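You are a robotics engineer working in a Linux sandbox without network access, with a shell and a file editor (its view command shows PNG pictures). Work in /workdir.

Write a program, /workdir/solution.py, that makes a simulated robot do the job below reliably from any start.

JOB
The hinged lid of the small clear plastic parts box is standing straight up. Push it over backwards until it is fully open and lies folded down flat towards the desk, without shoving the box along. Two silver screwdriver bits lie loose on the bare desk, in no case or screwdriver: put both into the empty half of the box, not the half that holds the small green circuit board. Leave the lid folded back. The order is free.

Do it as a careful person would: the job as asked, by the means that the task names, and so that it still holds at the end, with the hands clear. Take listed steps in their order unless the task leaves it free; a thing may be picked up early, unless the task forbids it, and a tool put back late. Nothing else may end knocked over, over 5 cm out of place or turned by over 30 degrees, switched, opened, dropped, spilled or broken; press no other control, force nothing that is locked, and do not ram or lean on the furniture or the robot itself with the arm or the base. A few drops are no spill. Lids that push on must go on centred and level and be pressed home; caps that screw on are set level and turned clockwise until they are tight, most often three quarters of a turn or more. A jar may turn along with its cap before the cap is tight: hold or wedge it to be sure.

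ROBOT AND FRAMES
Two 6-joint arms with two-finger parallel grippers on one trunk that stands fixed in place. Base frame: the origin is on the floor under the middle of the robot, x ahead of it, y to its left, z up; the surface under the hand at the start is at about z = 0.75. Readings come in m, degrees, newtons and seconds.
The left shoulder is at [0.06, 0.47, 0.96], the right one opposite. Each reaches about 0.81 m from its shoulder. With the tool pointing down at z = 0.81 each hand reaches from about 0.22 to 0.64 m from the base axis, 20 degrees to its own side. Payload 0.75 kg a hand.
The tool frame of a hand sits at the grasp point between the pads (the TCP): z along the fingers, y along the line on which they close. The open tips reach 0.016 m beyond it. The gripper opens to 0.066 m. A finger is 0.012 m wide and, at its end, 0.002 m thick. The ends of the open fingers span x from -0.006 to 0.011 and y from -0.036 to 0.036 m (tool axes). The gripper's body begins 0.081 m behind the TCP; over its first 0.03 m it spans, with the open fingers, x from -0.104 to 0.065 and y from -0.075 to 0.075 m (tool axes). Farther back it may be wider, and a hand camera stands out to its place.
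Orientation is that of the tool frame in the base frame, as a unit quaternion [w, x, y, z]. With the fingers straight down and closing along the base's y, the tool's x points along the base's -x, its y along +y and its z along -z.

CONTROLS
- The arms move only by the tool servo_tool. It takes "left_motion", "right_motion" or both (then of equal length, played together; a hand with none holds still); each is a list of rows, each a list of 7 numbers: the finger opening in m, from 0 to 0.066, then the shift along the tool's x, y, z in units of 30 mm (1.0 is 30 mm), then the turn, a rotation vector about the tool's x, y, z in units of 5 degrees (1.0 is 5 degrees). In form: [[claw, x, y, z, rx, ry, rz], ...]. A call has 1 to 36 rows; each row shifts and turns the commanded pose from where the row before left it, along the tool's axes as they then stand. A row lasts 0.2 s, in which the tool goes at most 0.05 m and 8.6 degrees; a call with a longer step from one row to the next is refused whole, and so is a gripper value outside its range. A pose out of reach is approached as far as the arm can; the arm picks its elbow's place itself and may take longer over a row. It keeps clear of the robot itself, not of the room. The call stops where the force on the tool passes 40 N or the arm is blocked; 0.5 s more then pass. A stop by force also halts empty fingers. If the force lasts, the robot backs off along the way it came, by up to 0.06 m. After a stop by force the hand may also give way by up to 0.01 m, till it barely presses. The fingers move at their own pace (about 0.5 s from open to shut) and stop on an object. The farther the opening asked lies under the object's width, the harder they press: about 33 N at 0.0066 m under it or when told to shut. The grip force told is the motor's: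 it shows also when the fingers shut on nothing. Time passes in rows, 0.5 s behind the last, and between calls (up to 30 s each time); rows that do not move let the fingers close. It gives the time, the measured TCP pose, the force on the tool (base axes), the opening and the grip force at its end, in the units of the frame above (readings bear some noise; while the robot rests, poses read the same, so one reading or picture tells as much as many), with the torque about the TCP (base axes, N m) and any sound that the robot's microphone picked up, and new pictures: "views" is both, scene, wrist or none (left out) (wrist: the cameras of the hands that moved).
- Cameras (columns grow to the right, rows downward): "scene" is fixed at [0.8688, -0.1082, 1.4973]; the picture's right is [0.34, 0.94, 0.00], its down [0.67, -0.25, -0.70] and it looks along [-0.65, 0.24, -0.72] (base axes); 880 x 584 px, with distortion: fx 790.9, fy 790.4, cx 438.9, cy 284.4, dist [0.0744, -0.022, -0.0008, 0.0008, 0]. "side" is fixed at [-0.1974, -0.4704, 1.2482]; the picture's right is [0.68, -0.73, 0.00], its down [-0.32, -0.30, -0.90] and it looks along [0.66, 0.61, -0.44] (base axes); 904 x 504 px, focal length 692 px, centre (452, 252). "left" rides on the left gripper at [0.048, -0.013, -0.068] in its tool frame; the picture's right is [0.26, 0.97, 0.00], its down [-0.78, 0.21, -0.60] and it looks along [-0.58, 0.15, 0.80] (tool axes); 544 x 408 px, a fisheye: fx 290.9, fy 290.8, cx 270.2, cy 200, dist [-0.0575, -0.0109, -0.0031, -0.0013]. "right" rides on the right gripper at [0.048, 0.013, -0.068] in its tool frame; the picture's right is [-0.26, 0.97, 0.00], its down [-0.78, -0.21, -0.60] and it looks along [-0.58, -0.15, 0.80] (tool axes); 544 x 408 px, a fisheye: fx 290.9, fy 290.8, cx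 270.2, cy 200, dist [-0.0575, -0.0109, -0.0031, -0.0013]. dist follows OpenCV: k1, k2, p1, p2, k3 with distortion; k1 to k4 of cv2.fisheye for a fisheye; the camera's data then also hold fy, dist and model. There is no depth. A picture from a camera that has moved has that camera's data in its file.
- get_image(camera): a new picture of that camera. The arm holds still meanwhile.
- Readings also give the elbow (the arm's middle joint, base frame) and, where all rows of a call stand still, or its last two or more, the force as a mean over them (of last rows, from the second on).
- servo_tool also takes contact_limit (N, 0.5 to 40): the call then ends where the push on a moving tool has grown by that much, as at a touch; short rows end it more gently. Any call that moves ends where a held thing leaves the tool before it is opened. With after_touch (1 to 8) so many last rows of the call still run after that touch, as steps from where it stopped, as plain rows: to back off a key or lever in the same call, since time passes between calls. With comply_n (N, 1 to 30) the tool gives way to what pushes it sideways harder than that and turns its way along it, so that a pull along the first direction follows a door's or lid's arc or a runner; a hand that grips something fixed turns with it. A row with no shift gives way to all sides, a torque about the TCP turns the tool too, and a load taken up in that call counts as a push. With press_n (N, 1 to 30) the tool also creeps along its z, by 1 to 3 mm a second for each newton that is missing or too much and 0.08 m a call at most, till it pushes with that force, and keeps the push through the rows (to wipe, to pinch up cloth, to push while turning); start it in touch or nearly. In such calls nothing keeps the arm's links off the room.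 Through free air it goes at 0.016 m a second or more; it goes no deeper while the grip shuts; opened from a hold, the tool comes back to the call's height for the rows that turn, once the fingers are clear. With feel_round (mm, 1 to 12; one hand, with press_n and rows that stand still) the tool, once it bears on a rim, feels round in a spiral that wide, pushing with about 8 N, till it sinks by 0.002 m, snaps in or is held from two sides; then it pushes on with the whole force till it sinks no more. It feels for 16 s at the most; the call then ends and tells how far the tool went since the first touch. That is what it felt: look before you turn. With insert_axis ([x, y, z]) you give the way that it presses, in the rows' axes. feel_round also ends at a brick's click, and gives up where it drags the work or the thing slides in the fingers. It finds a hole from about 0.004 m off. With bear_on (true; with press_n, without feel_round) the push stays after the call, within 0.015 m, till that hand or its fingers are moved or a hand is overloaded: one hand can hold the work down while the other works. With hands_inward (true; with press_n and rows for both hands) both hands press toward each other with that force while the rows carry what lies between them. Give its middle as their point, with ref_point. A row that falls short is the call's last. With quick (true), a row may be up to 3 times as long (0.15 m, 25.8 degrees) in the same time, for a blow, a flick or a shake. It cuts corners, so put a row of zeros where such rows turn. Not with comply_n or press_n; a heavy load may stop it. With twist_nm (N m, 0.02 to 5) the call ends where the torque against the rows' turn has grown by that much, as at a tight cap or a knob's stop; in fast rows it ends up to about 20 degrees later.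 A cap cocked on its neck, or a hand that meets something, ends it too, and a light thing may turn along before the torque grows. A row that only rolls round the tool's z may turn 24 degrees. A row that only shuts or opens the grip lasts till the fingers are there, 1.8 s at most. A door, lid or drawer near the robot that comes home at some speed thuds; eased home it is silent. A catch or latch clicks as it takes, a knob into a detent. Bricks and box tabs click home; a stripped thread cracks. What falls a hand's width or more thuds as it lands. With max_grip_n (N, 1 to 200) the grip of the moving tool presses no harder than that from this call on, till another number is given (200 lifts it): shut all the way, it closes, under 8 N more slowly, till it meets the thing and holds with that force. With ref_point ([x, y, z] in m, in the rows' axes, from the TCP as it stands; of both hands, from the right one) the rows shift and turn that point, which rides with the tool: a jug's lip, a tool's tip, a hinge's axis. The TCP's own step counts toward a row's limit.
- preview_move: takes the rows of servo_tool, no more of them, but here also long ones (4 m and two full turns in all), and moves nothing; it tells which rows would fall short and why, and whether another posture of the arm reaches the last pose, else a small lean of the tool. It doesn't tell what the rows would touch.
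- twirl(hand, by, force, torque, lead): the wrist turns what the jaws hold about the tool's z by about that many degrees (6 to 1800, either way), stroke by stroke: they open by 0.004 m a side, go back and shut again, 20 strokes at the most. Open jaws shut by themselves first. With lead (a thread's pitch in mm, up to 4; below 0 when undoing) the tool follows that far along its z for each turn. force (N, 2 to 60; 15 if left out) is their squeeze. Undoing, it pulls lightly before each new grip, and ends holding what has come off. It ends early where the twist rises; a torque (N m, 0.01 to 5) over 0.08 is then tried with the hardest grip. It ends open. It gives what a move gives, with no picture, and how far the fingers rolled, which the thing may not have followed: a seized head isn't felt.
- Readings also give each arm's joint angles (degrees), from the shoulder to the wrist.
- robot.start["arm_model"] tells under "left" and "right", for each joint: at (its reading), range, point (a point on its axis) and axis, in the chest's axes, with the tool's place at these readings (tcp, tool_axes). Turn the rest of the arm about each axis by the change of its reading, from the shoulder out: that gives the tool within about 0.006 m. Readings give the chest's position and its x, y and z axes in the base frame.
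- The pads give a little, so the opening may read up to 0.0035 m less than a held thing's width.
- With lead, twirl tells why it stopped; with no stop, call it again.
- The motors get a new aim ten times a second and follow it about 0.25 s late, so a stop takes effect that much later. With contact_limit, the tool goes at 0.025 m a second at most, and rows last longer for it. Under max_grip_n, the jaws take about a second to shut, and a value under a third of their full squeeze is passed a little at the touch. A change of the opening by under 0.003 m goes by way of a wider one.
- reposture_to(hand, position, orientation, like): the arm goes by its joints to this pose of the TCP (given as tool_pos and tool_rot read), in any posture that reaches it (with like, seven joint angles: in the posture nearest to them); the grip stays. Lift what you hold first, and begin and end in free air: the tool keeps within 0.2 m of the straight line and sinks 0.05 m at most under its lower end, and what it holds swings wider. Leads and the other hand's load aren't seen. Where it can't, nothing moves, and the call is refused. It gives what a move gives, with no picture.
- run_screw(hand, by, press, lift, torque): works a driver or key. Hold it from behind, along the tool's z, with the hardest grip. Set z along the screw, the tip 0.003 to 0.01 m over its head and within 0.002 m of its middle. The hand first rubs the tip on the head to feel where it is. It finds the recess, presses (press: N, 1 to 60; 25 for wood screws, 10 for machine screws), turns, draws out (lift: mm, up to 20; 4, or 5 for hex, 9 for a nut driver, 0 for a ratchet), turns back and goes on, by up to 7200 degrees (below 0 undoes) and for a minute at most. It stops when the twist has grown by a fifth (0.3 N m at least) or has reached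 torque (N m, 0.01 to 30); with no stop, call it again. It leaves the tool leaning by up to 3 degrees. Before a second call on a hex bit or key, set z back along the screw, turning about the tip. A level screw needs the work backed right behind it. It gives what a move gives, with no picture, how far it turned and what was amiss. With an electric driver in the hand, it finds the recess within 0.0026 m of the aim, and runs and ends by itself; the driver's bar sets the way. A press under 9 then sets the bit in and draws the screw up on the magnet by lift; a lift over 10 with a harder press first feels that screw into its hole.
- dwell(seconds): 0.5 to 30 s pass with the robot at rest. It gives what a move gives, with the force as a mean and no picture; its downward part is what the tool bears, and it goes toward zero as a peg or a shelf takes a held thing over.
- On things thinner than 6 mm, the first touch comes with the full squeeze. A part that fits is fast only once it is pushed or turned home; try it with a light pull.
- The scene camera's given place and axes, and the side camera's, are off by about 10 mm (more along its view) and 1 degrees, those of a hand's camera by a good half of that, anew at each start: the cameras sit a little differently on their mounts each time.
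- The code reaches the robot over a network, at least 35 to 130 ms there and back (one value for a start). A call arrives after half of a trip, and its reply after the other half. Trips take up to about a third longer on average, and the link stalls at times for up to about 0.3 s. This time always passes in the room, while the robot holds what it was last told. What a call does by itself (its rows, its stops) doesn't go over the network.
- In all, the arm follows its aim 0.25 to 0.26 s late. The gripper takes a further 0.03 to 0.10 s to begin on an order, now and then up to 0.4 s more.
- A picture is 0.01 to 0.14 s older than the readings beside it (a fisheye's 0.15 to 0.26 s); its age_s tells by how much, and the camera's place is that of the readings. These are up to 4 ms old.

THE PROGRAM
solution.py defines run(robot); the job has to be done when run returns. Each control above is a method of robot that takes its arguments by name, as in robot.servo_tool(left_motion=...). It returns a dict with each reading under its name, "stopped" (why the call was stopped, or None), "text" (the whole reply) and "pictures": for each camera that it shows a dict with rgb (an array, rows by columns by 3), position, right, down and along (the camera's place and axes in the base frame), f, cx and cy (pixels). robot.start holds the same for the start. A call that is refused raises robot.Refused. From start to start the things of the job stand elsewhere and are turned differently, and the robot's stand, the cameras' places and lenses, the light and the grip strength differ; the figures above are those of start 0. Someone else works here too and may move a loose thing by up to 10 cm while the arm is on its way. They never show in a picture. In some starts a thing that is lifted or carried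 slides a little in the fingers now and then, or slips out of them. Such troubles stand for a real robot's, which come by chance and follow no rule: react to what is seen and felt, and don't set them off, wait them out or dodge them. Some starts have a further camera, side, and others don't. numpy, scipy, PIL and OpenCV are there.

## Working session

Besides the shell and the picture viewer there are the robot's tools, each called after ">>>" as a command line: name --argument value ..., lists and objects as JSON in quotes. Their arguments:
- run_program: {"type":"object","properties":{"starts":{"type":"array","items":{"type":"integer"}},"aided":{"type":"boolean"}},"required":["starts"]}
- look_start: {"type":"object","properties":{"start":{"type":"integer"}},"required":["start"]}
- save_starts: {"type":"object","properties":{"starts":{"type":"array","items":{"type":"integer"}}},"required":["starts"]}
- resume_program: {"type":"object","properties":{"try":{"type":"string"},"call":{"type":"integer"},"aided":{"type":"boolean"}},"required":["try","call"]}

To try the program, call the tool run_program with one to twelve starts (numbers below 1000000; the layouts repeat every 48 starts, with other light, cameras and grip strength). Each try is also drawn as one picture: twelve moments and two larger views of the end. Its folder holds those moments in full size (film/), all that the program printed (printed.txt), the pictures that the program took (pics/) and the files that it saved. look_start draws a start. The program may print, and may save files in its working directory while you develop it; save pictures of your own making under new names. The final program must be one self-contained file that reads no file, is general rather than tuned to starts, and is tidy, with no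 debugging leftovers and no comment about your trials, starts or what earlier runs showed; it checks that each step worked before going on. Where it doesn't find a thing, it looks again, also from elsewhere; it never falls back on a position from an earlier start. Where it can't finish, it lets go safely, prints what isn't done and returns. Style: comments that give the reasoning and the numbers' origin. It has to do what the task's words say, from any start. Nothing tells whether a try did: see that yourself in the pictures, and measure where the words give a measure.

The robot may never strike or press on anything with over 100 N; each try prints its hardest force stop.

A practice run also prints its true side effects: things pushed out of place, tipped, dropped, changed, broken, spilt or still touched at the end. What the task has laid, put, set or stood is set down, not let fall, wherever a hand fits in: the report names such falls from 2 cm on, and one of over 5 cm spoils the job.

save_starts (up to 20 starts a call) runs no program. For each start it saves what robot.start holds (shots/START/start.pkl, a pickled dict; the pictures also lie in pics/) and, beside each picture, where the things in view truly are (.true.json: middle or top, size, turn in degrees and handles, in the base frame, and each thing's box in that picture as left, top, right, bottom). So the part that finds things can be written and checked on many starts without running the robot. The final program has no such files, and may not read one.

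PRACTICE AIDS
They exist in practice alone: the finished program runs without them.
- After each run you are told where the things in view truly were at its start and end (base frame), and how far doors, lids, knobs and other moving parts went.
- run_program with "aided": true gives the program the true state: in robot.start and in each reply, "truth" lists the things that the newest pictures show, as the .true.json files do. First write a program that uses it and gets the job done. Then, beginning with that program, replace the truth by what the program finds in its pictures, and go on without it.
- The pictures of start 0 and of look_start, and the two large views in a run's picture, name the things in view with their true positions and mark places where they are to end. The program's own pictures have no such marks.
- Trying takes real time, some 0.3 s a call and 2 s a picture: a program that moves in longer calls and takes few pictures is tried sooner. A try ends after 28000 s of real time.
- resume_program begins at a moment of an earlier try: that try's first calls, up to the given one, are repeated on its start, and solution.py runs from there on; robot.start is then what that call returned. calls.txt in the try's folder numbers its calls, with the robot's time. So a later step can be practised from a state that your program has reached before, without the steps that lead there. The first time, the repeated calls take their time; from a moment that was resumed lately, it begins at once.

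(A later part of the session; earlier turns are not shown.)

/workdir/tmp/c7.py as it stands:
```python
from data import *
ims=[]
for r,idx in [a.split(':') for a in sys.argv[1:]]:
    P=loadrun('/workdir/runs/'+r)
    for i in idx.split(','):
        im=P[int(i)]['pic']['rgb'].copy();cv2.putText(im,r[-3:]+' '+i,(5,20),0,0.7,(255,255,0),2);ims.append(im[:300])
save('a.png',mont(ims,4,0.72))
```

```bash
cd /workdir; ls; wc -l src/*.py; cat src/p5_job.py
```

```text
__pycache__
build.py
cam.py
crops.py
err.py
final.py
fr.py
fr2.py
g.py
lay.py
lib0.py
pics
runs
shots
solution.py
src
start0
summ.py
tmp
  123 src/dev.py
   57 src/exp.py
  274 src/p1_motion.py
  125 src/p2_view.py
  227 src/p3_find.py
  185 src/p4_plan.py
  427 src/p5_job.py
 1418 total
from p4_plan import *
# ---8<---

PUSH_RADIUS = 0.058                          # far out on the lid, where least force is needed, yet short of its edge
CERTAIN = 1.0                                # the quality of a lead where the fingers have been at a bit
LID_TIPPED = 60.0                            # leaning forward so far, the lid leaves room for the hand behind it

# From z = 0.9 a hand camera has a clear view of 0.14 by 0.4 m, from 0.05 m behind the fingers on (left side).
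SURVEY_SPOTS = np.array([(0.25, 0.28), (0.36, 0.28), (0.47, 0.28), (0.57, 0.26),
                         (0.56, 0.1), (0.47, 0.08), (0.36, 0.08), (0.25, 0.08)])
SURVEY_CHANGES = [((0.0, 0.0), 0.0), ((0.04, -0.04), -40.0), ((0.02, 0.02), 40.0)]      # shift and heading, in turn


class Job:
    """Looks, does the next thing that is still to be done, and looks again."""

    def __init__(self, robot):
        self.robot = robot
        self.arms = [Arm(robot, "left"), Arm(robot, "right")]
        self.box = self.desk = None
        self.lid = self.expected = LID_UP    # the lid's angle as last measured, and where it has been pushed to since
        self.leads = []                      # loose bits seen from afar, the clearest first
        self.misses = []                     # the poses of grasps that brought nothing up
        self.inside = []                     # the bits last seen in the empty half, by their distance from the divider
        self.delivered = 0
        self.surveys = self.vain_surveys = 0

    # ---- looking

    def use(self, arm):
        for other in self.arms:
            if other is not arm:
                other.park()

    def box_arm(self):
        return min(self.arms, key=lambda arm: apart(arm.shoulder, self.box.hinge))

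    def look(self, arm):
        return arm.trued(View(arm.picture(), arm.axes @ arm.mount), arm.tip)

    def survey(self):
        """Both hands go over the desk: finds the box, the loose bits and the bare wood."""
        (shift, yaw), shots = SURVEY_CHANGES[self.surveys % len(SURVEY_CHANGES)], []
        self.surveys += 1
        for arm in self.arms:
            self.use(arm)
            side, taken = np.sign(arm.shoulder[1]), []
            for x, y in SURVEY_SPOTS + shift:
                arm.travel(np.array([x, side * y, 0.9]), side * yaw)
                taken.append((arm.picture(), arm.tip, arm.axes))
            if arm.mount is None:
                arm.mount = finger_shift([picture for picture, _, _ in taken], arm.tcp, arm.axes)
            if arm.mount is None:
                raise Trouble(f"the {arm.side} camera doesn't show its fingertips")
            shots += [Shot(arm, View(picture, axes @ arm.mount), tip, axes) for picture, tip, axes in taken]
        views = [shot.arm.trued(shot.view, shot.tip) for shot in shots]
        boxes = [(np.linalg.norm(box.board - view.place), box) for view in views if (box := find_box(view))]
        self.box = min(boxes, key=lambda pair: pair[0])[1] if boxes else self.box_from_afar()
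        self.desk = Desk(shots, self.box)
        self.note([bit for view in views for bit in loose_bits(view, self.box)
                   if np.linalg.norm(bit.place - view.place) < 0.31])

    def box_from_afar(self):
        box = find_box(View(self.robot.get_image(camera="scene")["pictures"]["scene"]))
        if box is None:
            self.desk = None                 # calls for a new survey
            raise Trouble("the box is not in sight")
        return box

    def facing_lid(self, arm):
        """The heading across the hinge, backwards if the wrist can roll that far."""
        backwards = self.box.yaw + 90
        return backwards if abs(wrap(backwards - arm.bearing(self.box.hinge))) < 150 else backwards + 180

    def over_box(self, arm):
        """Brings the hand over the box and finds the box from there."""
        self.use(arm)
        for _ in range(4):
            before = self.box
            # The picture ends 0.05 m short of the fingers, so a hand that faces forwards has to stand over the lid.
            yaw = self.facing_lid(arm)
            v = -0.032 if unit(yaw) @ before.v > 0 else 0.035 if self.expected > 120 else -0.005
            arm.hover(before.point(0.0, v, DESK), yaw)
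            view = self.look(arm)
            box = find_box(view)
            self.box = box or self.box_from_afar()
            if box and box.matches(before):
                return view
        self.desk = None
        raise Trouble("the box doesn't show from above")

    def inspect(self, arm):
        """Measures the box's place and the lid's angle.

        The hand is tilted by up to 6 degrees against its readings, which shifts the board by 14 mm from up
        here, and by more from higher up. The tilt is the turn that makes the two heights agree.
        """
        low, low_tip = self.over_box(arm), arm.tip
        arm.move(low_tip - 0.065 * arm.axes[:, 2])
        high = self.look(arm)
        again = find_box(high)
        if again is None or not again.matches(self.box):
            raise Trouble("the box doesn't show in the same place twice")
        sights = [(low, low_tip, self.box.board), (high, arm.tip, again.board)]

        def board_places(tilt):
            turn = Rotation.from_rotvec([*tilt, 0.0])
            return [view.turned(tip, turn).at_level(tip + turn.apply(board - tip), BOARD_Z)
                    for view, tip, board in sights]

        tilt = least_squares(lambda tilt: np.subtract(*board_places(tilt))[:2], [0.0, 0.0], bounds=(-0.15, 0.15)).x
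        arm.tilt = arm.tilt + Rotation.from_euler("z", -arm.bearing(arm.tip), degrees=True).apply([*tilt, 0.0])
        views = [view.turned(tip, Rotation.from_rotvec([*tilt, 0.0])) for view, tip, _ in sights]
        self.box = find_box(views[0]) or Box(board_places(tilt)[0], self.box.yaw)
        self.lid = self.expected = lid_angle(views, self.box, self.expected)
        self.desk = Desk(self.desk.shots, self.box)      # the tilt had shifted the map too

    def look_inside(self, arm):
        """Counts the bits in the empty half, from close by."""
        spot = self.box.empty_half + 0.014 * unit(yaw_and_lean(arm.axes)[0])        # the fingers hide what is beyond
        arm.move(spot - 0.085 * arm.axes[:, 2], step=0.012, via=[at_height(arm.tip, max(arm.tip[2], CARRY))])
        view = self.look(arm)
        self.inside = bits_inside(view, find_box(view) or self.box)

    def note(self, bits):
        """Adds sightings to the leads. The hands' tilt errors put the same bit up to 3 cm apart in two pictures."""
        for bit in sorted(bits, key=lambda bit: -bit.quality):
            if self.worth_trying(bit) and all(apart(bit.place, lead.place) > 0.03 for lead in self.leads):
                self.leads.append(bit)
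        self.leads.sort(key=lambda lead: -lead.quality)

    def failed_yaws(self, bit):
        return [miss.yaw for miss in self.misses if apart(miss.tip, bit.place) < 0.02]

    def worth_trying(self, bit):
        """It lies on bare wood and hasn't kept escaping the fingers. Most faint sightings are mere glints."""
        return (self.desk.gap(bit.place[None])[0] > 0 and bit.place[0] > self.desk.edge - 0.02
                and len(self.failed_yaws(bit)) < (6 if bit.quality > 0.09 else 2))

    def bits_near(self, view, point, radius):
        """The loose bits round a point, the clearest first."""
        bits = loose_bits(view, self.box)
        return [bit for bit in bits if apart(bit.place, point) < radius and self.worth_trying(bit)]

    # ---- the lid

    def stroke(self, arm, path):
        """Comes down at the path's start with shut fingers and follows it slowly."""
        yaw = self.facing_lid(arm)
        options = [Pose(path[-1], yaw, lean, (pitch / 6) ** 2 + (roll / 8) ** 2)
                   for lean, pitch, roll in leans(yaw, range(-27, 28, 3), range(-27, 28, 3))]
        pose = best_pose(arm, options, 0.0, self.desk, lambda points: np.ones(len(points)))
        if pose is None:
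            raise Trouble("the lid is out of reach")
        arm.travel(at_height(path[0], TRAVEL), pose.yaw, pose.lean, opening=0.0)
        arm.move(path[0], pose.yaw, pose.lean, step=0.012)
        arm.move(path[-1], pose.yaw, pose.lean, step=0.006, via=path[1:-1])

    def arc(self, start, end):
        """The fingertips' way round the hinge, led in from 35 mm off. They touch the lid 7 mm from their middle."""
        box, sense = self.box, np.sign(end - start)
        points = [box.hinge + PUSH_RADIUS * box.along_lid(angle) - sense * 0.007 * np.sin(np.radians(angle)) * box.v
                  for angle in np.linspace(start, end, 16)]
        return [points[0] - sense * 0.03 * box.v] + points

    def fold_lid(self, arm):
        """Round the hinge till just short of its stop, then straight down, 2 mm more for the readings' error."""
        *path, _, _, end = self.arc(min(self.lid, 145.0), LID_FLAT)
        self.stroke(arm, path + [end + 0.014 * UP])
        self.expected = LID_FLAT
        arm.move(end + 0.005 * UP, step=0.003)
        arm.lower(end[2] + arm.tip[2] - arm.lowest() - 0.002)

    def tip_lid(self, arm):
        path = self.arc(self.lid, LID_TIPPED)
        self.stroke(arm, path + [path[-1] + 0.015 * self.box.v + 0.01 * UP])
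        self.expected = LID_TIPPED

    def raise_lid(self, arm):
        """Stands a lid up that leans forward.

        Its edge meets the fingers' side and has to rise, at first by 0.6 of its way back. The fingers rise
        more steeply, so that their friction lifts it; else the two would jam and the box be shoved.
        """
        edge = self.box.hinge + LID_LENGTH * self.box.along_lid(self.lid)
        self.stroke(arm, [edge - 0.037 * self.box.v - 0.045 * UP, self.box.point(0.0, -0.003, HINGE_Z + 0.071)])
        self.expected = LID_UP

    def in_lids_way(self, arm, bit):
        """Whether the folded lid would lie over the bit, or so close beside it that it is hard to pick up."""
        if self.box.outside(bit.place, v_range=(0.0, LID_LENGTH)) > 0.05:
            return False
        pose = plan_grasp(arm, bit, self.desk, self.box, LID_FLAT)
        return pose is None or pose.cost > 10 or self.box.outside(bit.place, v_range=(0.0, LID_LENGTH)) < 0.02

    def bit_behind_lid(self, arm):
        """The bit that is in the lid's way, or None. Looks from three places along the lid, which shows edge-on."""
        behind, seen = self.box.point(0.0, 0.045, DESK), []
        along = min((self.box.yaw, self.box.yaw + 180), key=lambda yaw: abs(wrap(yaw - arm.bearing(behind))))
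        for shift in (-0.055, 0.0, 0.055):
            arm.hover(behind + shift * unit(along), along)
            seen += self.bits_near(self.look(arm), behind, 0.12)
        for bit in sorted(seen, key=lambda bit: -bit.quality):
            # A glint on something tall moves from picture to picture; the sightings of a bit add up.
            evidence = sum(other.quality for other in seen if apart(other.place, bit.place) < 0.008)
            known = any(lead.quality > 0.1 and apart(lead.place, bit.place) < 0.03 for lead in self.leads)
            if (evidence > 0.1 or known) and self.in_lids_way(arm, bit):
                return bit
        return None

    def open_lid(self):
        """One step towards the folded lid; the next one begins by measuring what came of it."""
        arm = self.box_arm()
        self.inspect(arm)
        if self.lid >= FOLDED:
            return
        bit = self.bit_behind_lid(arm)
        if bit is None:
            self.inspect(arm)
            (self.raise_lid if self.lid < 80 else self.fold_lid)(arm)
            return
        # A cost over 16, or a miss, means that the hand is squeezed between the lid and something else.
        now, tipped = (plan_grasp(arm, bit, self.desk, self.box, angle) for angle in (self.lid, LID_TIPPED))
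        bearable = 0 if self.failed_yaws(bit) else 16
        if self.lid > 80 and tipped and (now is None or now.cost > max(bearable, tipped.cost + 4)):
            self.inspect(arm)
            self.tip_lid(arm)
        else:
            self.pick(arm, bit)

    # ---- the bits

    def pick(self, arm, bit):
        """Comes down over the bit, looking again on the way, and pinches its shank."""
        pose = plan_grasp(arm, bit, self.desk, self.box, self.lid, self.failed_yaws(bit))
        if pose is None:
            raise Trouble("the hand doesn't fit over the bit")
        self.leads = [bit] + [lead for lead in self.leads if apart(lead.place, bit.place) > 0.035]
        self.misses.append(pose)
        arm.travel(at_height(bit.place, TRAVEL), pose.yaw, pose.lean, opening=0.03)
        # The hand's tilt error shifts what its camera sees by less and less as the fingertips come down to it.
        thickers = []
        for height in (0.075, 0.045, 0.022):
            arm.move(at_height(bit.place, DESK + height), pose.yaw, pose.lean, step=0.015)
            view = self.look(arm)
            if not thickers:
                bit = next(iter(self.bits_near(view, bit.place, 0.025)), bit)
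            bit, thicker = trace_bit(view, bit)
            if bit is None:
                raise Trouble("the bit is no longer where it was")
            thickers.append(thicker)
        self.leads[0] = bit._replace(quality=CERTAIN)
        self.straddle(arm, bit, pose, 0.0045 * np.clip(np.mean(thickers[1:]) / 0.3, -1.0, 1.0))
        # Tilted fingers touch the desk with one tip only. Nearly shut, both come down to it, and they must
        # stay there while they pinch: above the hexagon's corners they would slide off it.
        arm.grip(0.008)
        if arm.force[2] < 10.0:              # more than the joints' friction: they bear on the desk as it is
            arm.lower(arm.tip[2] - 0.002)
        arm.grip(PINCH)
        if arm.holds():
            arm.rise(CARRY)
        if not arm.holds():
            arm.grip(0.012)
            raise Trouble("the fingers missed the bit")
        self.misses.pop()
        self.leads.pop(0)

    def straddle(self, arm, bit, pose, to_shank):
        """Stands the open fingers on the desk either side of the shank, whose middle is `to_shank` along the bit."""
        arm.opening = 0.02 + 0.012 * abs(np.sin(np.radians(pose.yaw - bit.axis)))
        aim = bit.place + to_shank * unit(bit.axis)
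        for last in (False, False, True):
            arm.move(at_height(aim, DESK + 0.007), pose.yaw, pose.lean, step=0.003, via=[at_height(aim, DESK + 0.016)])
            arm.lower(DESK - 0.008)
            if arm.lowest() > DESK + 0.008:
                raise Trouble("a finger came down on something beside the bit")
            # Height readings are off by up to 4 mm, which shifts the slanting view as much. Now the desk is known.
            seen, _ = trace_bit(self.look(arm), bit._replace(place=at_height(bit.place, arm.lowest() + 0.002)))
            if seen is None or seen.quality < 0.7 or last:       # a poor fit means that a finger hides part of it
                return
            # Tilted along the bit, the fingertips bite nearer their low corner.
            bite = arm.tip - 0.005 * arm.axes[2, 0] * arm.axes[:, 0]
            bit, miss = seen, at_height(seen.place + to_shank * unit(seen.axis) - bite, 0.0)
            if abs(miss @ unit(bit.axis)) < 0.003 and abs(miss @ unit(bit.axis + 90)) < 0.005:
                return
            aim = aim + miss
            arm.move(at_height(arm.tip, DESK + 0.016), pose.yaw, pose.lean, step=0.006)

    def fetch(self, lead):
        """Checks a lead from right above, with the arm that has the shortest reach to it and to the box."""
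        able = [arm for arm in self.arms if apart(arm.shoulder, lead.place) < FARTHEST + 0.02]
        if not able:
            return
        arm = min(able, key=lambda arm: max(apart(arm.shoulder, lead.place), apart(arm.shoulder, self.box.empty_half)))
        self.use(arm)
        # Tall things stand at the desk's ends; the camera sees 0.15 m to either side.
        spot = np.clip(lead.place, [0.0, -0.31, 0.0], [1.0, 0.31, 1.0])
        arm.hover(spot, arm.bearing(spot))
        view = self.look(arm)
        box = find_box(view) or self.box
        if not box.matches(self.box):        # someone has moved it
            self.box = box
        bits = self.bits_near(view, lead.place, 0.13)
        self.note(bits)
        bit = next((bit for bit in bits if apart(bit.place, lead.place) < 0.04), None)
        if bit is None and lead.quality == CERTAIN:
            bit = next(filter(self.worth_trying, bits_by_clutter(view, box, lead.place)), None)
        if bit:
            self.pick(arm, bit)
        elif lead.quality == CERTAIN and self.lid >= FOLDED and box.outside(lead.place) < 0.03:
            self.over_box(arm)               # it may have slipped out of the fingers into the box
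            self.look_inside(arm)
            self.delivered += len(self.inside) > self.delivered

    def carry(self, arm, pose):
        way, low = self.desk.way(arm, arm.tip, pose.tip, self.box, self.lid)
        low = low and not any(apart(point, bump) < 0.04 for point in way for bump in arm.bumps)
        height = CARRY if low else TRAVEL
        arm.rise(height)
        way = [at_height(point, height) for point in way]
        arm.move(way[-1], pose.yaw, pose.lean, step=0.016, via=way[:-1])
        if not low:
            arm.move(at_height(pose.tip, CARRY), pose.yaw, pose.lean, step=0.016)
        if not arm.holds():
            raise Trouble("the bit slipped out")

    def set_down(self, arm, pose):
        """Down by feel, and open in two stages, so that the bit is neither let fall nor flicked."""
        arm.move(pose.tip + 0.005 * UP, pose.yaw, pose.lean, step=0.004, via=[pose.tip + 0.028 * UP])
        arm.lower(pose.tip[2] - 0.009)
        if self.box.outside(pose.tip) < 0:   # fingers that press on the light box would drag it as they open
            arm.relax()
        if not arm.holds():
            raise Trouble("the bit slipped out")
        arm.grip(0.007)
        arm.grip(0.011)
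        self.vain_surveys = 0

    def lay_aside(self, arm):
        """On the bare desk, out of the lid's way, where the arm that is nearer the box can take the bit up again."""
        taker = min(self.arms, key=lambda arm: apart(arm.shoulder, self.box.empty_half))
        pose = plan_stopover(arm, taker, self.desk, self.box, self.lid)
        if pose is None:
            raise Trouble("there is no free spot for the bit")
        self.carry(arm, pose)
        self.set_down(arm, pose)
        self.leads.insert(0, Bit(at_height(pose.tip, BIT_Z), pose.yaw, CERTAIN))

    def put_in_box(self, arm, pose):
        """Stops over the empty half to find the box once more, as this hand sees it in this posture."""
        self.carry(arm, pose._replace(tip=self.box.point(0.026, -0.038, CARRY) + 0.012 * unit(pose.yaw)))
        box = find_box(self.look(arm))
        if box is None or not box.matches(self.box):
            self.over_box(arm)
            raise Trouble("the box is no longer where it was")
        self.box = box
        pose = plan_place(arm, self.desk, box, self.inside)
        if pose is None:
            return self.lay_aside(arm)
        self.set_down(arm, pose)
        self.delivered += 1
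        self.look_inside(arm)

    def deliver(self, arm):
        pose = plan_place(arm, self.desk, self.box, self.inside) if self.lid >= FOLDED else None
        try:
            if pose:
                self.put_in_box(arm, pose)
            else:
                self.lay_aside(arm)
        except Trouble:
            if not arm.holds():
                self.leads.insert(0, Bit(at_height(arm.tip, BIT_Z), 0.0, CERTAIN))
            raise

    # ---- the whole job

    def step(self):
        """Does the next thing; False when nothing is left to do. The lid comes first: it is in the hands' way."""
        holder = next((arm for arm in self.arms if arm.holds()), None)
        if self.desk is None:
            self.survey()
        elif holder:
            self.deliver(holder)
        elif self.lid < FOLDED:
            self.open_lid()
        elif min(self.delivered, len(self.inside)) >= 2:
            self.inspect(self.box_arm())     # the hands have been close by the lid since it was measured
            return self.lid < FOLDED
        elif self.leads:
            self.fetch(self.leads.pop(0))
        elif self.vain_surveys < (1 if max(self.delivered, len(self.inside)) >= 2 else len(SURVEY_CHANGES)):
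            self.vain_surveys += 1
            self.survey()
        else:
            return False
        return True

    def attempt(self, action, *arguments):
        """The action's result, or None if it went wrong."""
        try:
            return action(*arguments)
        except (Trouble, self.robot.Refused) as trouble:
            print(f"Setback: {trouble}.")
            return None

    def let_go(self, arm):
        """A bit that is still in the hand is lowered onto whatever lies below it."""
        if arm.holds():
            arm.lower(DESK - 0.006)
            arm.grip(0.011)

    def work(self):
        for _ in range(50):                  # the job takes 5 to 14 steps; the rest are for false leads and retries
            if self.attempt(self.step) is False or sum(len(arm.bumps) for arm in self.arms) > 5:
                break
        for arm in self.arms:
            self.attempt(self.let_go, arm)
            self.attempt(arm.park)
        undone = [] if self.lid >= FOLDED else ["the lid is not folded flat"]
        if min(self.delivered, len(self.inside)) < 2:
            undone.append(f"of the two bits, {self.delivered} went into the box and {len(self.inside)} show there")
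        print(f"Not done: {'; '.join(undone)}." if undone else "Done: the lid lies flat and both bits are in the box.")


def run(robot):
    Job(robot).work()
```

```bash
cd /workdir; grep -E "plan_stopover|<inspect|<survey|> pick|!|> fetch|> set_down|tip_lid|raise_lid|fold_lid|<inside|find_box|put_in_box|over_box" runs/024_start289/dev.txt | cut -c1-260 | head -70
```

```text
  41.6  <survey Box([0.3939 -0.1531] -178) [Bit([0.5593 0.2429] ax84 q0.17), Bit([0.3504 -0.1837] ax-149 q0.14), Bit([0.5416 0.2808] ax72 q0.12), Bit([0.4883 0.2873] ax97 q0.04)] ['[0.0107 -0.0039 -0.0024]', '[-0.0013 0.0028 -0.0029]']
  48.8   <inspect Box([0.3940 -0.1470] -180) lid 94.83380073555334 tilt [ 1.  -2.2]
  63.0   <inspect Box([0.3939 -0.1484] -178) lid 92.85277310228982 tilt [ 1.3 -1.7]
  63.0   > tip_lid  right
  76.2   <inspect Box([0.3940 -0.1466] -180) lid 64.69653739413876 tilt [ 1.  -2.1]
  84.0   > pick  right Bit([0.3535 -0.1784] ax-151 q0.16)
 105.8    < plan_stopover Pose([0.5200 -0.1000 0.7530] yaw39 lean[-1. 14.] c4.4)
 110.6    > set_down  right Pose([0.5200 -0.1000 0.7530] yaw39 lean[-1. 14.] c4.4)
 132.3   <inspect Box([0.3923 -0.1485] -180) lid 64.72642282647566 tilt [ 0.9 -1.2]
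 146.4   <inspect Box([0.3923 -0.1464] -180) lid 65.2596189993028 tilt [ 1.5 -1.8]
 146.4   > raise_lid  right
 159.7   <inspect Box([0.3945 -0.1471] -178) lid 93.72572962297761 tilt [ 1.5 -2.1]
 173.7   <inspect Box([0.3940 -0.1490] -178) lid 93.30466127899955 tilt [ 1.2 -1.5]
 173.7   > fold_lid  right
 195.4   <inspect Box([0.3939 -0.1474] -178) lid 170.0 tilt [ 1.6 -1.8]
 195.4  > fetch  Bit([0.5200 -0.1000] ax39 q1.00)
 201.2   > pick  right Bit([0.5168 -0.0997] ax-142 q0.19)
 219.1   > put_in_box  right Pose([0.3541 -0.1050 0.7560] yaw-88 lean[-4. -0.] c0.1)
 224.7    > set_down  right Pose([0.3673 -0.1194 0.7560] yaw93 lean[4. 0.] c0.1)
 247.4    <inside [0.026]
 247.4  > fetch  Bit([0.5593 0.2429] ax84 q0.17)
 257.1   > pick  left Bit([0.5580 0.2431] ax86 q0.18)
 281.4   > put_in_box  left Pose([0.3540 -0.1141 0.7560] yaw-87 lean[ -3. -28.] c7.6)
 294.2   ! put_in_box Trouble('the box is no longer where it was')
 294.2   > put_in_box  left Pose([0.3489 -0.1297 0.7560] yaw-86 lean[ -2. -32.] c10.3)
 301.9   ! put_in_box Trouble('the box is no longer where it was')
 301.9   > put_in_box  left Pose([0.3476 -0.1231 0.7560] yaw-86 lean[ -2. -28.] c7.6)
 309.6   ! put_in_box Trouble('the box is no longer where it was')
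 309.6   > put_in_box  left Pose([0.3490 -0.1304 0.7560] yaw-86 lean[ -2. -32.] c10.3)
 317.3   ! put_in_box Trouble('the box is no longer where it was')
 317.3   > put_in_box  left Pose([0.3476 -0.1219 0.7560] yaw-86 lean[ -2. -28.] c7.6)
 325.1   ! put_in_box Trouble('the box is no longer where it was')
 325.1   > put_in_box  left Pose([0.3494 -0.1300 0.7560] yaw-86 lean[ -2. -32.] c10.3)
 332.8   ! put_in_box Trouble('the box is no longer where it was')
 332.8   > put_in_box  left Pose([0.3490 -0.1298 0.7560] yaw-85 lean[ -1. -32.] c10.3)
 340.5   ! put_in_box Trouble('the box is no longer where it was')
 340.5   > put_in_box  left Pose([0.3489 -0.1283 0.7560] yaw-87 lean[ -2. -32.] c10.3)
 348.2   ! put_in_box Trouble('the box is no longer where it was')
 348.2   > put_in_box  left Pose([0.3467 -0.1219 0.7560] yaw-86 lean[ -2. -28.] c7.6)
 351.2    > set_down  left Pose([0.3557 -0.1255 0.7560] yaw-87 lean[ -2. -32.] c10.3)
 365.3    <inside [0.042, 0.030]
 378.3  <inspect Box([0.3948 -0.1512] -176) lid 170.0 tilt [ 1.3 -1.8]
```

```bash
cd /workdir; sed -n '/281.4/,/317.3/p' runs/024_start289/dev.txt | cut -c1-220 | head -70; cat src/p3_find.py
```

```text
 281.4    . l [0.5571 0.2467 0.7893] w0.0040 g5 [1.1, 0.0, -8.5]  
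 281.4  > deliver  left
 281.4   < plan_place Pose([0.3540 -0.1141 0.7560] yaw-87 lean[ -3. -28.] c7.6)
 281.4   > put_in_box  left Pose([0.3540 -0.1141 0.7560] yaw-87 lean[ -3. -28.] c7.6)
 281.4    > carry  left Pose([0.3666 -0.1255 0.7920] yaw-87 lean[ -3. -28.] c7.6)
 281.4     way low True 24
 289.5     . l [0.3667 -0.1187 0.7877] w0.0040 g5 [-7.0, 13.2, 4.1]  
 289.5    pic 60 lid 170.0 [0.39, -0.146, 0.773] -178.0 f [0.363, -0.122, 0.754] c [0.365, -0.123, 0.787]
 292.4    . l [0.3642 -0.1199 0.8856] w0.0040 g5 [16.5, -27.8, -1.2]  
 294.2    . l [0.3726 -0.0811 0.8880] w0.0040 g5 [9.9, -15.7, -4.4]  
 294.2    pic 61 lid 170.0 [0.39, -0.146, 0.773] -178.0 f [0.363, -0.122, 0.754] c [0.375, -0.085, 0.889]
 294.2   ! put_in_box Trouble('the box is no longer where it was')
 294.2  > deliver  left
 294.2   < plan_place Pose([0.3489 -0.1297 0.7560] yaw-86 lean[ -2. -32.] c10.3)
 294.2   > put_in_box  left Pose([0.3489 -0.1297 0.7560] yaw-86 lean[ -2. -32.] c10.3)
 294.2    > carry  left Pose([0.3612 -0.1349 0.7920] yaw-86 lean[ -2. -32.] c10.3)
 294.2     way low True 2
 297.4     . l [0.3607 -0.1320 0.7911] w0.0040 g6 [-12.7, 22.5, 4.1]  
 297.4    pic 62 lid 170.0 [0.39, -0.146, 0.773] -178.0 f [0.363, -0.122, 0.754] c [0.359, -0.136, 0.791]
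 300.1    . l [0.3582 -0.1326 0.8827] w0.0040 g6 [13.6, -19.9, -4.2]  
 301.9    . l [0.3647 -0.0826 0.8848] w0.0040 g5 [6.7, -10.6, -5.3]  
 301.9    pic 63 lid 170.0 [0.39, -0.146, 0.773] -178.0 f [0.363, -0.122, 0.754] c [0.367, -0.086, 0.886]
 301.9   ! put_in_box Trouble('the box is no longer where it was')
 301.9  > deliver  left
 301.9   < plan_place Pose([0.3476 -0.1231 0.7560] yaw-86 lean[ -2. -28.] c7.6)
 301.9   > put_in_box  left Pose([0.3476 -0.1231 0.7560] yaw-86 lean[ -2. -28.] c7.6)
 301.9    > carry  left Pose([0.3605 -0.1341 0.7920] yaw-86 lean[ -2. -28.] c7.6)
 301.9     way low True 2
 305.1     . l [0.3625 -0.1349 0.7952] w0.0040 g6 [-12.7, 20.6, 4.8]  
 305.1    pic 64 lid 170.0 [0.39, -0.146, 0.773] -178.0 f [0.363, -0.122, 0.754] c [0.361, -0.139, 0.794]
 307.8    . l [0.3652 -0.1347 0.8885] w0.0040 g5 [13.6, -22.2, -3.5]  
 309.6    . l [0.3601 -0.0820 0.8777] w0.0040 g5 [9.2, -15.2, -5.5]  
 309.6    pic 65 lid 170.0 [0.39, -0.146, 0.773] -178.0 f [0.363, -0.122, 0.754] c [0.363, -0.086, 0.879]
 309.6   ! put_in_box Trouble('the box is no longer where it was')
 309.6  > deliver  left
 309.6   < plan_place Pose([0.3490 -0.1304 0.7560] yaw-86 lean[ -2. -32.] c10.3)
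 309.6   > put_in_box  left Pose([0.3490 -0.1304 0.7560] yaw-86 lean[ -2. -32.] c10.3)
 309.6    > carry  left Pose([0.3615 -0.1355 0.7920] yaw-86 lean[ -2. -32.] c10.3)
 309.6     way low True 3
 312.6     . l [0.3643 -0.1355 0.7944] w0.0040 g5 [-14.1, 21.4, 4.1]  
 312.6    pic 66 lid 170.0 [0.39, -0.146, 0.773] -178.0 f [0.363, -0.122, 0.754] c [0.362, -0.14, 0.794]
 315.4    . l [0.3635 -0.1337 0.8847] w0.0040 g6 [16.7, -26.8, -2.0]  
 317.3    . l [0.3629 -0.0855 0.8859] w0.0040 g5 [0.9, 0.0, -7.9]  
from p2_view import *
from collections import namedtuple
from scipy.ndimage import maximum_filter1d
# ---8<---

BIT_Z = DESK + 0.002                         # a bit is a 4 mm hexagon, 26 mm long
BOARD_Z = DESK + 0.005                       # the board measures 44 by 48 mm
FLOOR_Z = DESK + 0.002                       # the box measures 126 by 74 by 22 mm
HINGE_Z = DESK + 0.023
BOX_HALF, BOX_DEPTH, LID_LENGTH = 0.063, 0.075, 0.077
LID_UP, LID_FLAT = 95.0, 170.0               # degrees from shut; the hinge stops at 170
FOLDED = 159.0                               # from above, the pictures give a flat lid's angle to about 10 degrees

Bit = namedtuple("Bit", "place axis quality")


class Box:
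    """The box's own frame: u along the hinge towards the empty half, v backwards, from the hinge's middle."""

    def __init__(self, board, yaw):
        self.board, self.yaw = board, yaw
        self.u, self.v = unit(yaw), unit(yaw + 90)
        self.hinge = at_height(board + 0.031 * self.u + 0.038 * self.v, HINGE_Z)
        self.empty_half = self.point(0.03, -0.038, FLOOR_Z)

    def point(self, u, v, z):
        return at_height(self.hinge + u * self.u + v * self.v, z)

    def matches(self, other):
        """The same box unmoved, but for the errors of the hands' readings."""
        return apart(self.board, other.board) < 0.025 and abs(wrap(self.yaw - other.yaw)) < 20

    def local(self, points):
        return np.moveaxis((points - self.hinge) @ np.array([self.u, self.v, UP]).T, -1, 0)

    def along_lid(self, angle):
        return -np.cos(np.radians(angle)) * self.v + np.sin(np.radians(angle)) * UP

    def outside(self, points, u_range=(-BOX_HALF, BOX_HALF), v_range=(-BOX_DEPTH, 0.0)):
        """Distance, seen from above, from a rectangle of this frame (the box's body); negative inside it."""
        u, v, _ = self.local(points)
        du, dv = (np.maximum(low - x, x - high) for x, (low, high) in ((u, u_range), (v, v_range)))
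        return np.hypot(np.maximum(du, 0), np.maximum(dv, 0)) + np.minimum(np.maximum(du, dv), 0)

    def from_lid(self, points, angle):
        """Distance from the lid or from the space under it, which a hand that comes from above can't get to."""
        (u, v, z), (back, up) = self.local(points), self.along_lid(angle) @ np.array([self.v, UP]).T
        z = np.maximum(z, up * np.clip(v / (back + 1e-9), 0.0, LID_LENGTH))
        along = np.clip(v * back + z * up, 0.0, LID_LENGTH)
        return np.sqrt(np.maximum(np.abs(u) - BOX_HALF, 0.0) ** 2 + (v - along * back) ** 2 + (z - along * up) ** 2)

    def clearance(self, points, angle):
        """Distance from the walls, the divider and the lid at this angle."""
        level = np.minimum(np.abs(self.outside(points)), self.outside(points, (0.0, 0.0)))
        return np.minimum(np.hypot(level, np.maximum(points[..., 2] - HINGE_Z, 0.0)), self.from_lid(points, angle))

    def hides(self, view, point, margin):
        """Whether the line of sight to a point on the desk runs through the box, whose hinges look like bits."""
        return min(self.outside(view.at_level(point, z)) for z in np.linspace(BIT_Z, HINGE_Z, 4)) < margin


def find_box(view):
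    """The box, placed by its green board, or None. The plastic itself hardly shows."""
    points = view.field(BOARD_Z)
    _, greenness, _, brightness = view.sample(points).transpose(2, 0, 1)
    best, best_fill = None, 0.92             # green parts of the drone fill less of their bounding rectangle
    for level in (0.12, 0.18, 0.26):         # glare and the clear lid wash the green out, from 0.6 down to 0.25
        mask = ((greenness > level) & (brightness > 25)).astype(np.uint8)
        mask = cv2.morphologyEx(mask, cv2.MORPH_OPEN, np.ones((3, 3)))
        for contour in cv2.findContours(mask, cv2.RETR_EXTERNAL, cv2.CHAIN_APPROX_SIMPLE)[0]:
            (column, row), size, angle = cv2.minAreaRect(contour)
            if min(size) < 38 or max(size) > 55:
                continue
            place = points[0, 0] + [row * 0.001, column * 0.001, 0.0]
            patch = view.sample(grid(place, (0.03, 0.03), 0.001, BOARD_Z, -angle))[..., 1]
            board, border = patch[10:-10, 10:-10], np.r_[patch[0], patch[-1], patch[:, 0], patch[:, -1]]
            # The end with the holes and the amber tape is the least green, and points at the empty half.
            ends = [end.mean() for end in (board[-15:, 8:-8], board[8:-8, -15:], board[:15, 8:-8], board[8:-8, :15])]
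            green = np.percentile(board, 75)
            fill = cv2.contourArea(cv2.convexHull(contour)) / np.prod(size)
            if fill > best_fill and np.median(border) < 0.3 * green and np.diff(np.sort(ends))[0] > 0.12 * green:
                best, best_fill = Box(place, wrap(90 * np.argmin(ends) - angle)), fill
    return best


def grey_excess(layers):
    """How much greyer than its surroundings each point of a 1 mm grid is."""
    grey = np.where(layers[..., 3] < 1, 0.4, layers[..., 0])
    ground = cv2.medianBlur(np.clip(grey * 250 + 100, 0, 255).astype(np.uint8), 21) / 250.0 - 0.4
    return cv2.GaussianBlur(grey - np.minimum(ground, 0.15), (0, 0), 0.8)


def find_bits(view):
    """Steel-grey strips of a bit's size with bare wood all round, the clearest first."""
    points = view.field(BIT_Z)
    layers = view.sample(points)
    excess, found = grey_excess(layers), []
    for level in (0.04, 0.06, 0.09, 0.13, 0.18):
        _, labels, boxes, _ = cv2.connectedComponentsWithStats((excess > level).astype(np.uint8))
        for label in np.flatnonzero((boxes[:, 4] > 35) & (boxes[:, 2:4].max(axis=1) < 37)):
            left, top, wide, high = boxes[label, :4]
            window = np.s_[max(top - 8, 0):top + high + 8, max(left - 8, 0):left + wide + 8]
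            blob = labels[window] == label
            gap = cv2.distanceTransform((~blob).astype(np.uint8), cv2.DIST_L2, 3)
            ring = (gap > 2.5) & (gap < 7)
            spots, near = points[window][blob], layers[window]
            axis = np.linalg.eigh(np.cov(spots[:, :2].T))[1][:, 1]
            length = np.ptp(spots[:, :2] @ axis) * 1000 + 1
            width = blob.sum() / length
            peak, clutter = np.percentile(excess[window][blob], 90), np.percentile(excess[window][ring], 95)
            # Sizes count at about half the peak, less any glint. Black things are grey too, but far darker than wood.
            if (0.25 * min(peak, 0.2) < level < 0.62 * peak and 17 < length < 34 and width < 7 and clutter < 0.45 * peak
                    and near[ring, 2].mean() > 0.85 and near[blob, 3].mean() > 0.72 * near[ring, 3].mean()):
                quality = min(peak, 0.22) - 2.5 * max(clutter, 0) - 0.006 * abs(length - 26) - 0.02 * max(width - 5, 0)
                found.append(Bit(spots.mean(axis=0), heading(axis), quality))
    bits = []
    for bit in sorted(found, key=lambda bit: -bit.quality):
        if bit.quality > 0.02 and all(apart(bit.place, other.place) > 0.008 for other in bits):
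            bits.append(bit)
    return bits


def loose_bits(view, box):
    """The bits that lie on the desk, outside the box; the box is taken from this same picture if it shows it."""
    here = find_box(view)
    return [bit for bit in find_bits(view) if not (here or box).hides(view, bit.place, 0.007 if here else 0.015)]


def trace_bit(view, bit):
    """Finds a bit again from close by, within 8 mm of where it was. Returns it and its thick end, or (None, 0).

    Only 15 mm of a bit are hexagon; the fingers can't hold the 2 mm neck. Glints make the neck look as grey
    as the shank, so the ends are told by how far apart their two edges lie: the shank's about 1 mm more.
    The thick end is given as that difference in mm, positive if it lies along the bit's heading.
    """
    step = 0.00025
    bar = cv2.GaussianBlur(np.pad(np.ones((105, 13), np.float32), 12), (0, 0), 2.0)
    fits = []
    for axis in bit.axis + np.arange(-12, 13, 3):
        points = grid(bit.place, (0.024, 0.0125), step, bit.place[2], axis)
        grey = view.sample(points)[..., 0]
        excess = np.clip(grey - np.median(grey), 0.0, 0.2)
        _, score, _, (column, row) = cv2.minMaxLoc(cv2.matchTemplate(excess, bar, cv2.TM_CCOEFF_NORMED))
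        fits.append(Bit(points[row + bar.shape[0] // 2, column + bar.shape[1] // 2], axis, score))
    bit = max(fits, key=lambda fit: fit.quality)
    brightness = view.sample(grid(bit.place, (0.012, 0.008), 0.001, bit.place[2], bit.axis))[..., 3]
    # Steel is as bright as the wood or brighter; a black pin of the same size has 0.6 of that.
    if bit.quality < 0.6 or brightness[:, 7:10].mean() < 0.72 * np.median(brightness):
        return None, 0.0
    red, _, blue = np.log(view.sample(grid(bit.place, (0.01, 0.0035), step, bit.place[2], bit.axis), view.rgb) + 6.0).T
    widths = []
    for end in (np.s_[:, :26], np.s_[:, -26:]):
        edges = np.diff(cv2.GaussianBlur((red - blue)[end], (9, 1), 2.0), axis=0) ** 2
        edges = (edges / (edges.max(axis=0) + 1e-12)).mean(axis=1)
        edges, across = np.maximum(edges - np.percentile(edges, 15), 1e-6), np.arange(len(edges)) * step * 1000
        widths.append(2 * np.average(np.abs(across - np.average(across, weights=edges)), weights=edges))
    return bit, widths[1] - widths[0]


def grey_strips(view, points, allowed, least):
    """Up to two strips that might be bits, on a 0.5 mm grid: for places where no ring of bare wood is to be had."""
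    layers = view.sample(points)
    grey, brightness = layers[..., 0], layers[..., 3]
    excess = np.clip(grey - np.median(grey), 0.0, 0.2)
    allowed = allowed & (cv2.erode(brightness, np.ones((5, 5))) > 0.45 * np.median(brightness))     # not a black lead
    # The box's edges show as grey lines too, but they run on for 35 mm and more.
    spread = cv2.dilate(excess, np.ones((3, 3)))
    excess -= np.minimum(excess, np.maximum(*(cv2.morphologyEx(spread, cv2.MORPH_OPEN, np.ones(shape))
                                              for shape in ((1, 71), (71, 1)))))
    found = []
    for _ in range(2):
        fits = []
        for angle in range(0, 180, 10):
            bar = cv2.fillConvexPoly(np.zeros((49, 49), np.float32),
                                     np.int32(np.round(cv2.boxPoints(((24, 24), (40, 2), angle)))), 1.0)
            strip = cv2.filter2D(excess, -1, bar / bar.sum())
            # A bit has clear ground on both sides: 4 mm off, or 8 mm off if the other bit lies against it.
            across = unit(angle + 90)[1::-1]
            sides = [np.minimum(*(np.roll(strip, np.int32(side * gap * across), (0, 1)) for gap in (8, 16)))
                     for side in (-1, 1)]
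            _, score, _, spot = cv2.minMaxLoc((strip - np.maximum(*sides)) * allowed)
            fits.append((score, spot, angle))
        score, spot, angle = max(fits)
        if score < least:
            break
        found.append(Bit(points[spot[::-1]], heading(points[0, 1] - points[0, 0]) - angle, score))
        cv2.fillConvexPoly(excess, np.int32(cv2.boxPoints((spot, (72, 12), angle))), 0.0)
    return found


def bits_inside(view, box):
    """How far from the divider each bit in the empty half lies, in a picture from above it."""
    points = grid(box.empty_half, (0.045, 0.05), 0.0005, FLOOR_Z + 0.002, box.yaw)
    floor = box.outside(points, (0.02, BOX_HALF - 0.02), (0.02 - BOX_DEPTH, -0.026)) < 0.018      # less its corners
    floor &= np.abs(box.local(view.at_level(points, HINGE_Z))[1]) > 0.005                           # and the hinge
    return [box.local(bit.place)[0] for bit in grey_strips(view, points, floor, 0.06)]


def bits_by_clutter(view, box, point):
    """Bits within 5 cm of a point that lie too close to something else for find_bits."""
    points = grid(point, (0.065, 0.065), 0.0005, BIT_Z, box.yaw)
    allowed = (np.linalg.norm(points - at_height(point, BIT_Z), axis=-1) < 0.05) & (box.outside(points) > 0.002)
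    return grey_strips(view, points, allowed, 0.07)


def lid_angle(views, box, expected):
    """The angle at which the lid's three free edges best match thin pale lines in the pictures.

    The true angle scores about 0.1 and other lines up to 0.07; a close call goes to the angle that is expected.
    """
    angles = np.arange(46.0, 181.0)
    slides, shares = np.arange(-0.003, 0.0031, 0.0005)[:, None, None], np.linspace(0.0, 1.0, 60)[None, :, None]
    matches = []
    for view in views:
        shade = view.layers[..., 0] + 0.5 * np.log(view.layers[..., 3] + 20.0)
        lines = np.clip(cv2.GaussianBlur(shade, (0, 0), 0.7) - cv2.GaussianBlur(shade, (0, 0), 2.0), -0.03, 0.03)
        for angle in angles:
            along = box.along_lid(angle)
            edges = [(LID_LENGTH + slides) * along + (2 * shares - 1) * (BOX_HALF - 0.004) * box.u]
            edges += [(0.012 + shares * (LID_LENGTH - 0.016)) * along + side * (BOX_HALF + slides) * box.u
                      for side in (-1, 1)]
            matches.append([view.sample(box.hinge + edge, lines).mean(axis=1).max() for edge in edges])
    # Each edge may be 3 mm and 2 degrees off by itself, as the box's place is not known any better.
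    scores = maximum_filter1d(np.reshape(matches, (len(views), len(angles), 3)), 5, axis=1).sum(axis=(0, 2))
    best = np.argmax(scores + 0.015 * (np.abs(angles - expected) < 20))
    peak = np.maximum(scores - 0.8 * scores[best], 1e-9) * (np.abs(angles - angles[best]) < 20)
    return min(float(np.average(angles, weights=peak)), LID_FLAT)
```

```bash
cd /workdir/tmp; python c7.py 024_start289:60,61,62,63; cat data.py
```

```text
import sys;sys.path[:0]=['/workdir/tmp','/workdir/src','/workdir']
from mont import *
from p2_view import *
def load007():
    out=[]
    for s in (7,13,18,25,26,29):
        L=pickle.load(open(f'/workdir/runs/007_start{s}/log.pkl','rb'))
        T={}
        for e in L:
            for t in e['truth']: T.setdefault(t['name']+('*' if 'top' in t and 'box' in t['name'] else ''),t)
        for side in ('left','right'):
            E=[e for e in L if e['side']==side and e['tag']=='survey']
            sh=finger_shift([e['pic'] for e in E],E[-1]['tcp'],E[-1]['axes'])
            for e in L:
                if e['side']==side:
                    e['view']=View(e['pic'],e['axes']@sh);e['s']=s;e['T']=T;out.append(e)
    return out
import glob
def loadrun(d):
    P=pickle.load(open(d+'/pics.pkl','rb'))
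    mounts={p['cam']:p['mount'] for p in P if p['mount'] is not None}
    for i,p in enumerate(P):
        p['pic']['rgb']=cv2.imdecode(p['pic']['rgb'],1);p['i']=i;p['run']=d.split('/')[-1]
        p['shift']=p['pose'][1]@mounts[p['cam']] if p['cam'] in mounts else np.zeros(3)
    return P
def view(p): return View(p['pic'],p['shift'])
def deskof(r):
    import p4_plan as Q
    class R: pass
    P=loadrun('/workdir/runs/'+r);rob=R();rob.start=pickle.load(open('/workdir/shots/0/start.pkl','rb'))
    A={s:Arm(rob,s) for s in ('left','right')}
    for s in A: A[s].tilt=next((p['tilt'] for p in P if p['cam']==s and np.any(p['tilt'])),np.zeros(3))
    S=[p for p in P if p['stack'][-1]=='survey' and p['cam']!='scene'][:16]
    shots=[Q.Shot(A[p['cam']],view(p),p['pose'][0]+p['pose'][1]@TIP,p['pose'][1]) for p in S]
    V=[s.arm.trued(s.view,s.tip) for s in shots]
    box=min([(np.linalg.norm(b.board-v.place),b) for v in V if (b:=Q.find_box(v))],key=lambda x:x[0])[1]
    return P,V,[(s.tip,s.axes) for s in shots],box,Q.Desk(shots,box)
```

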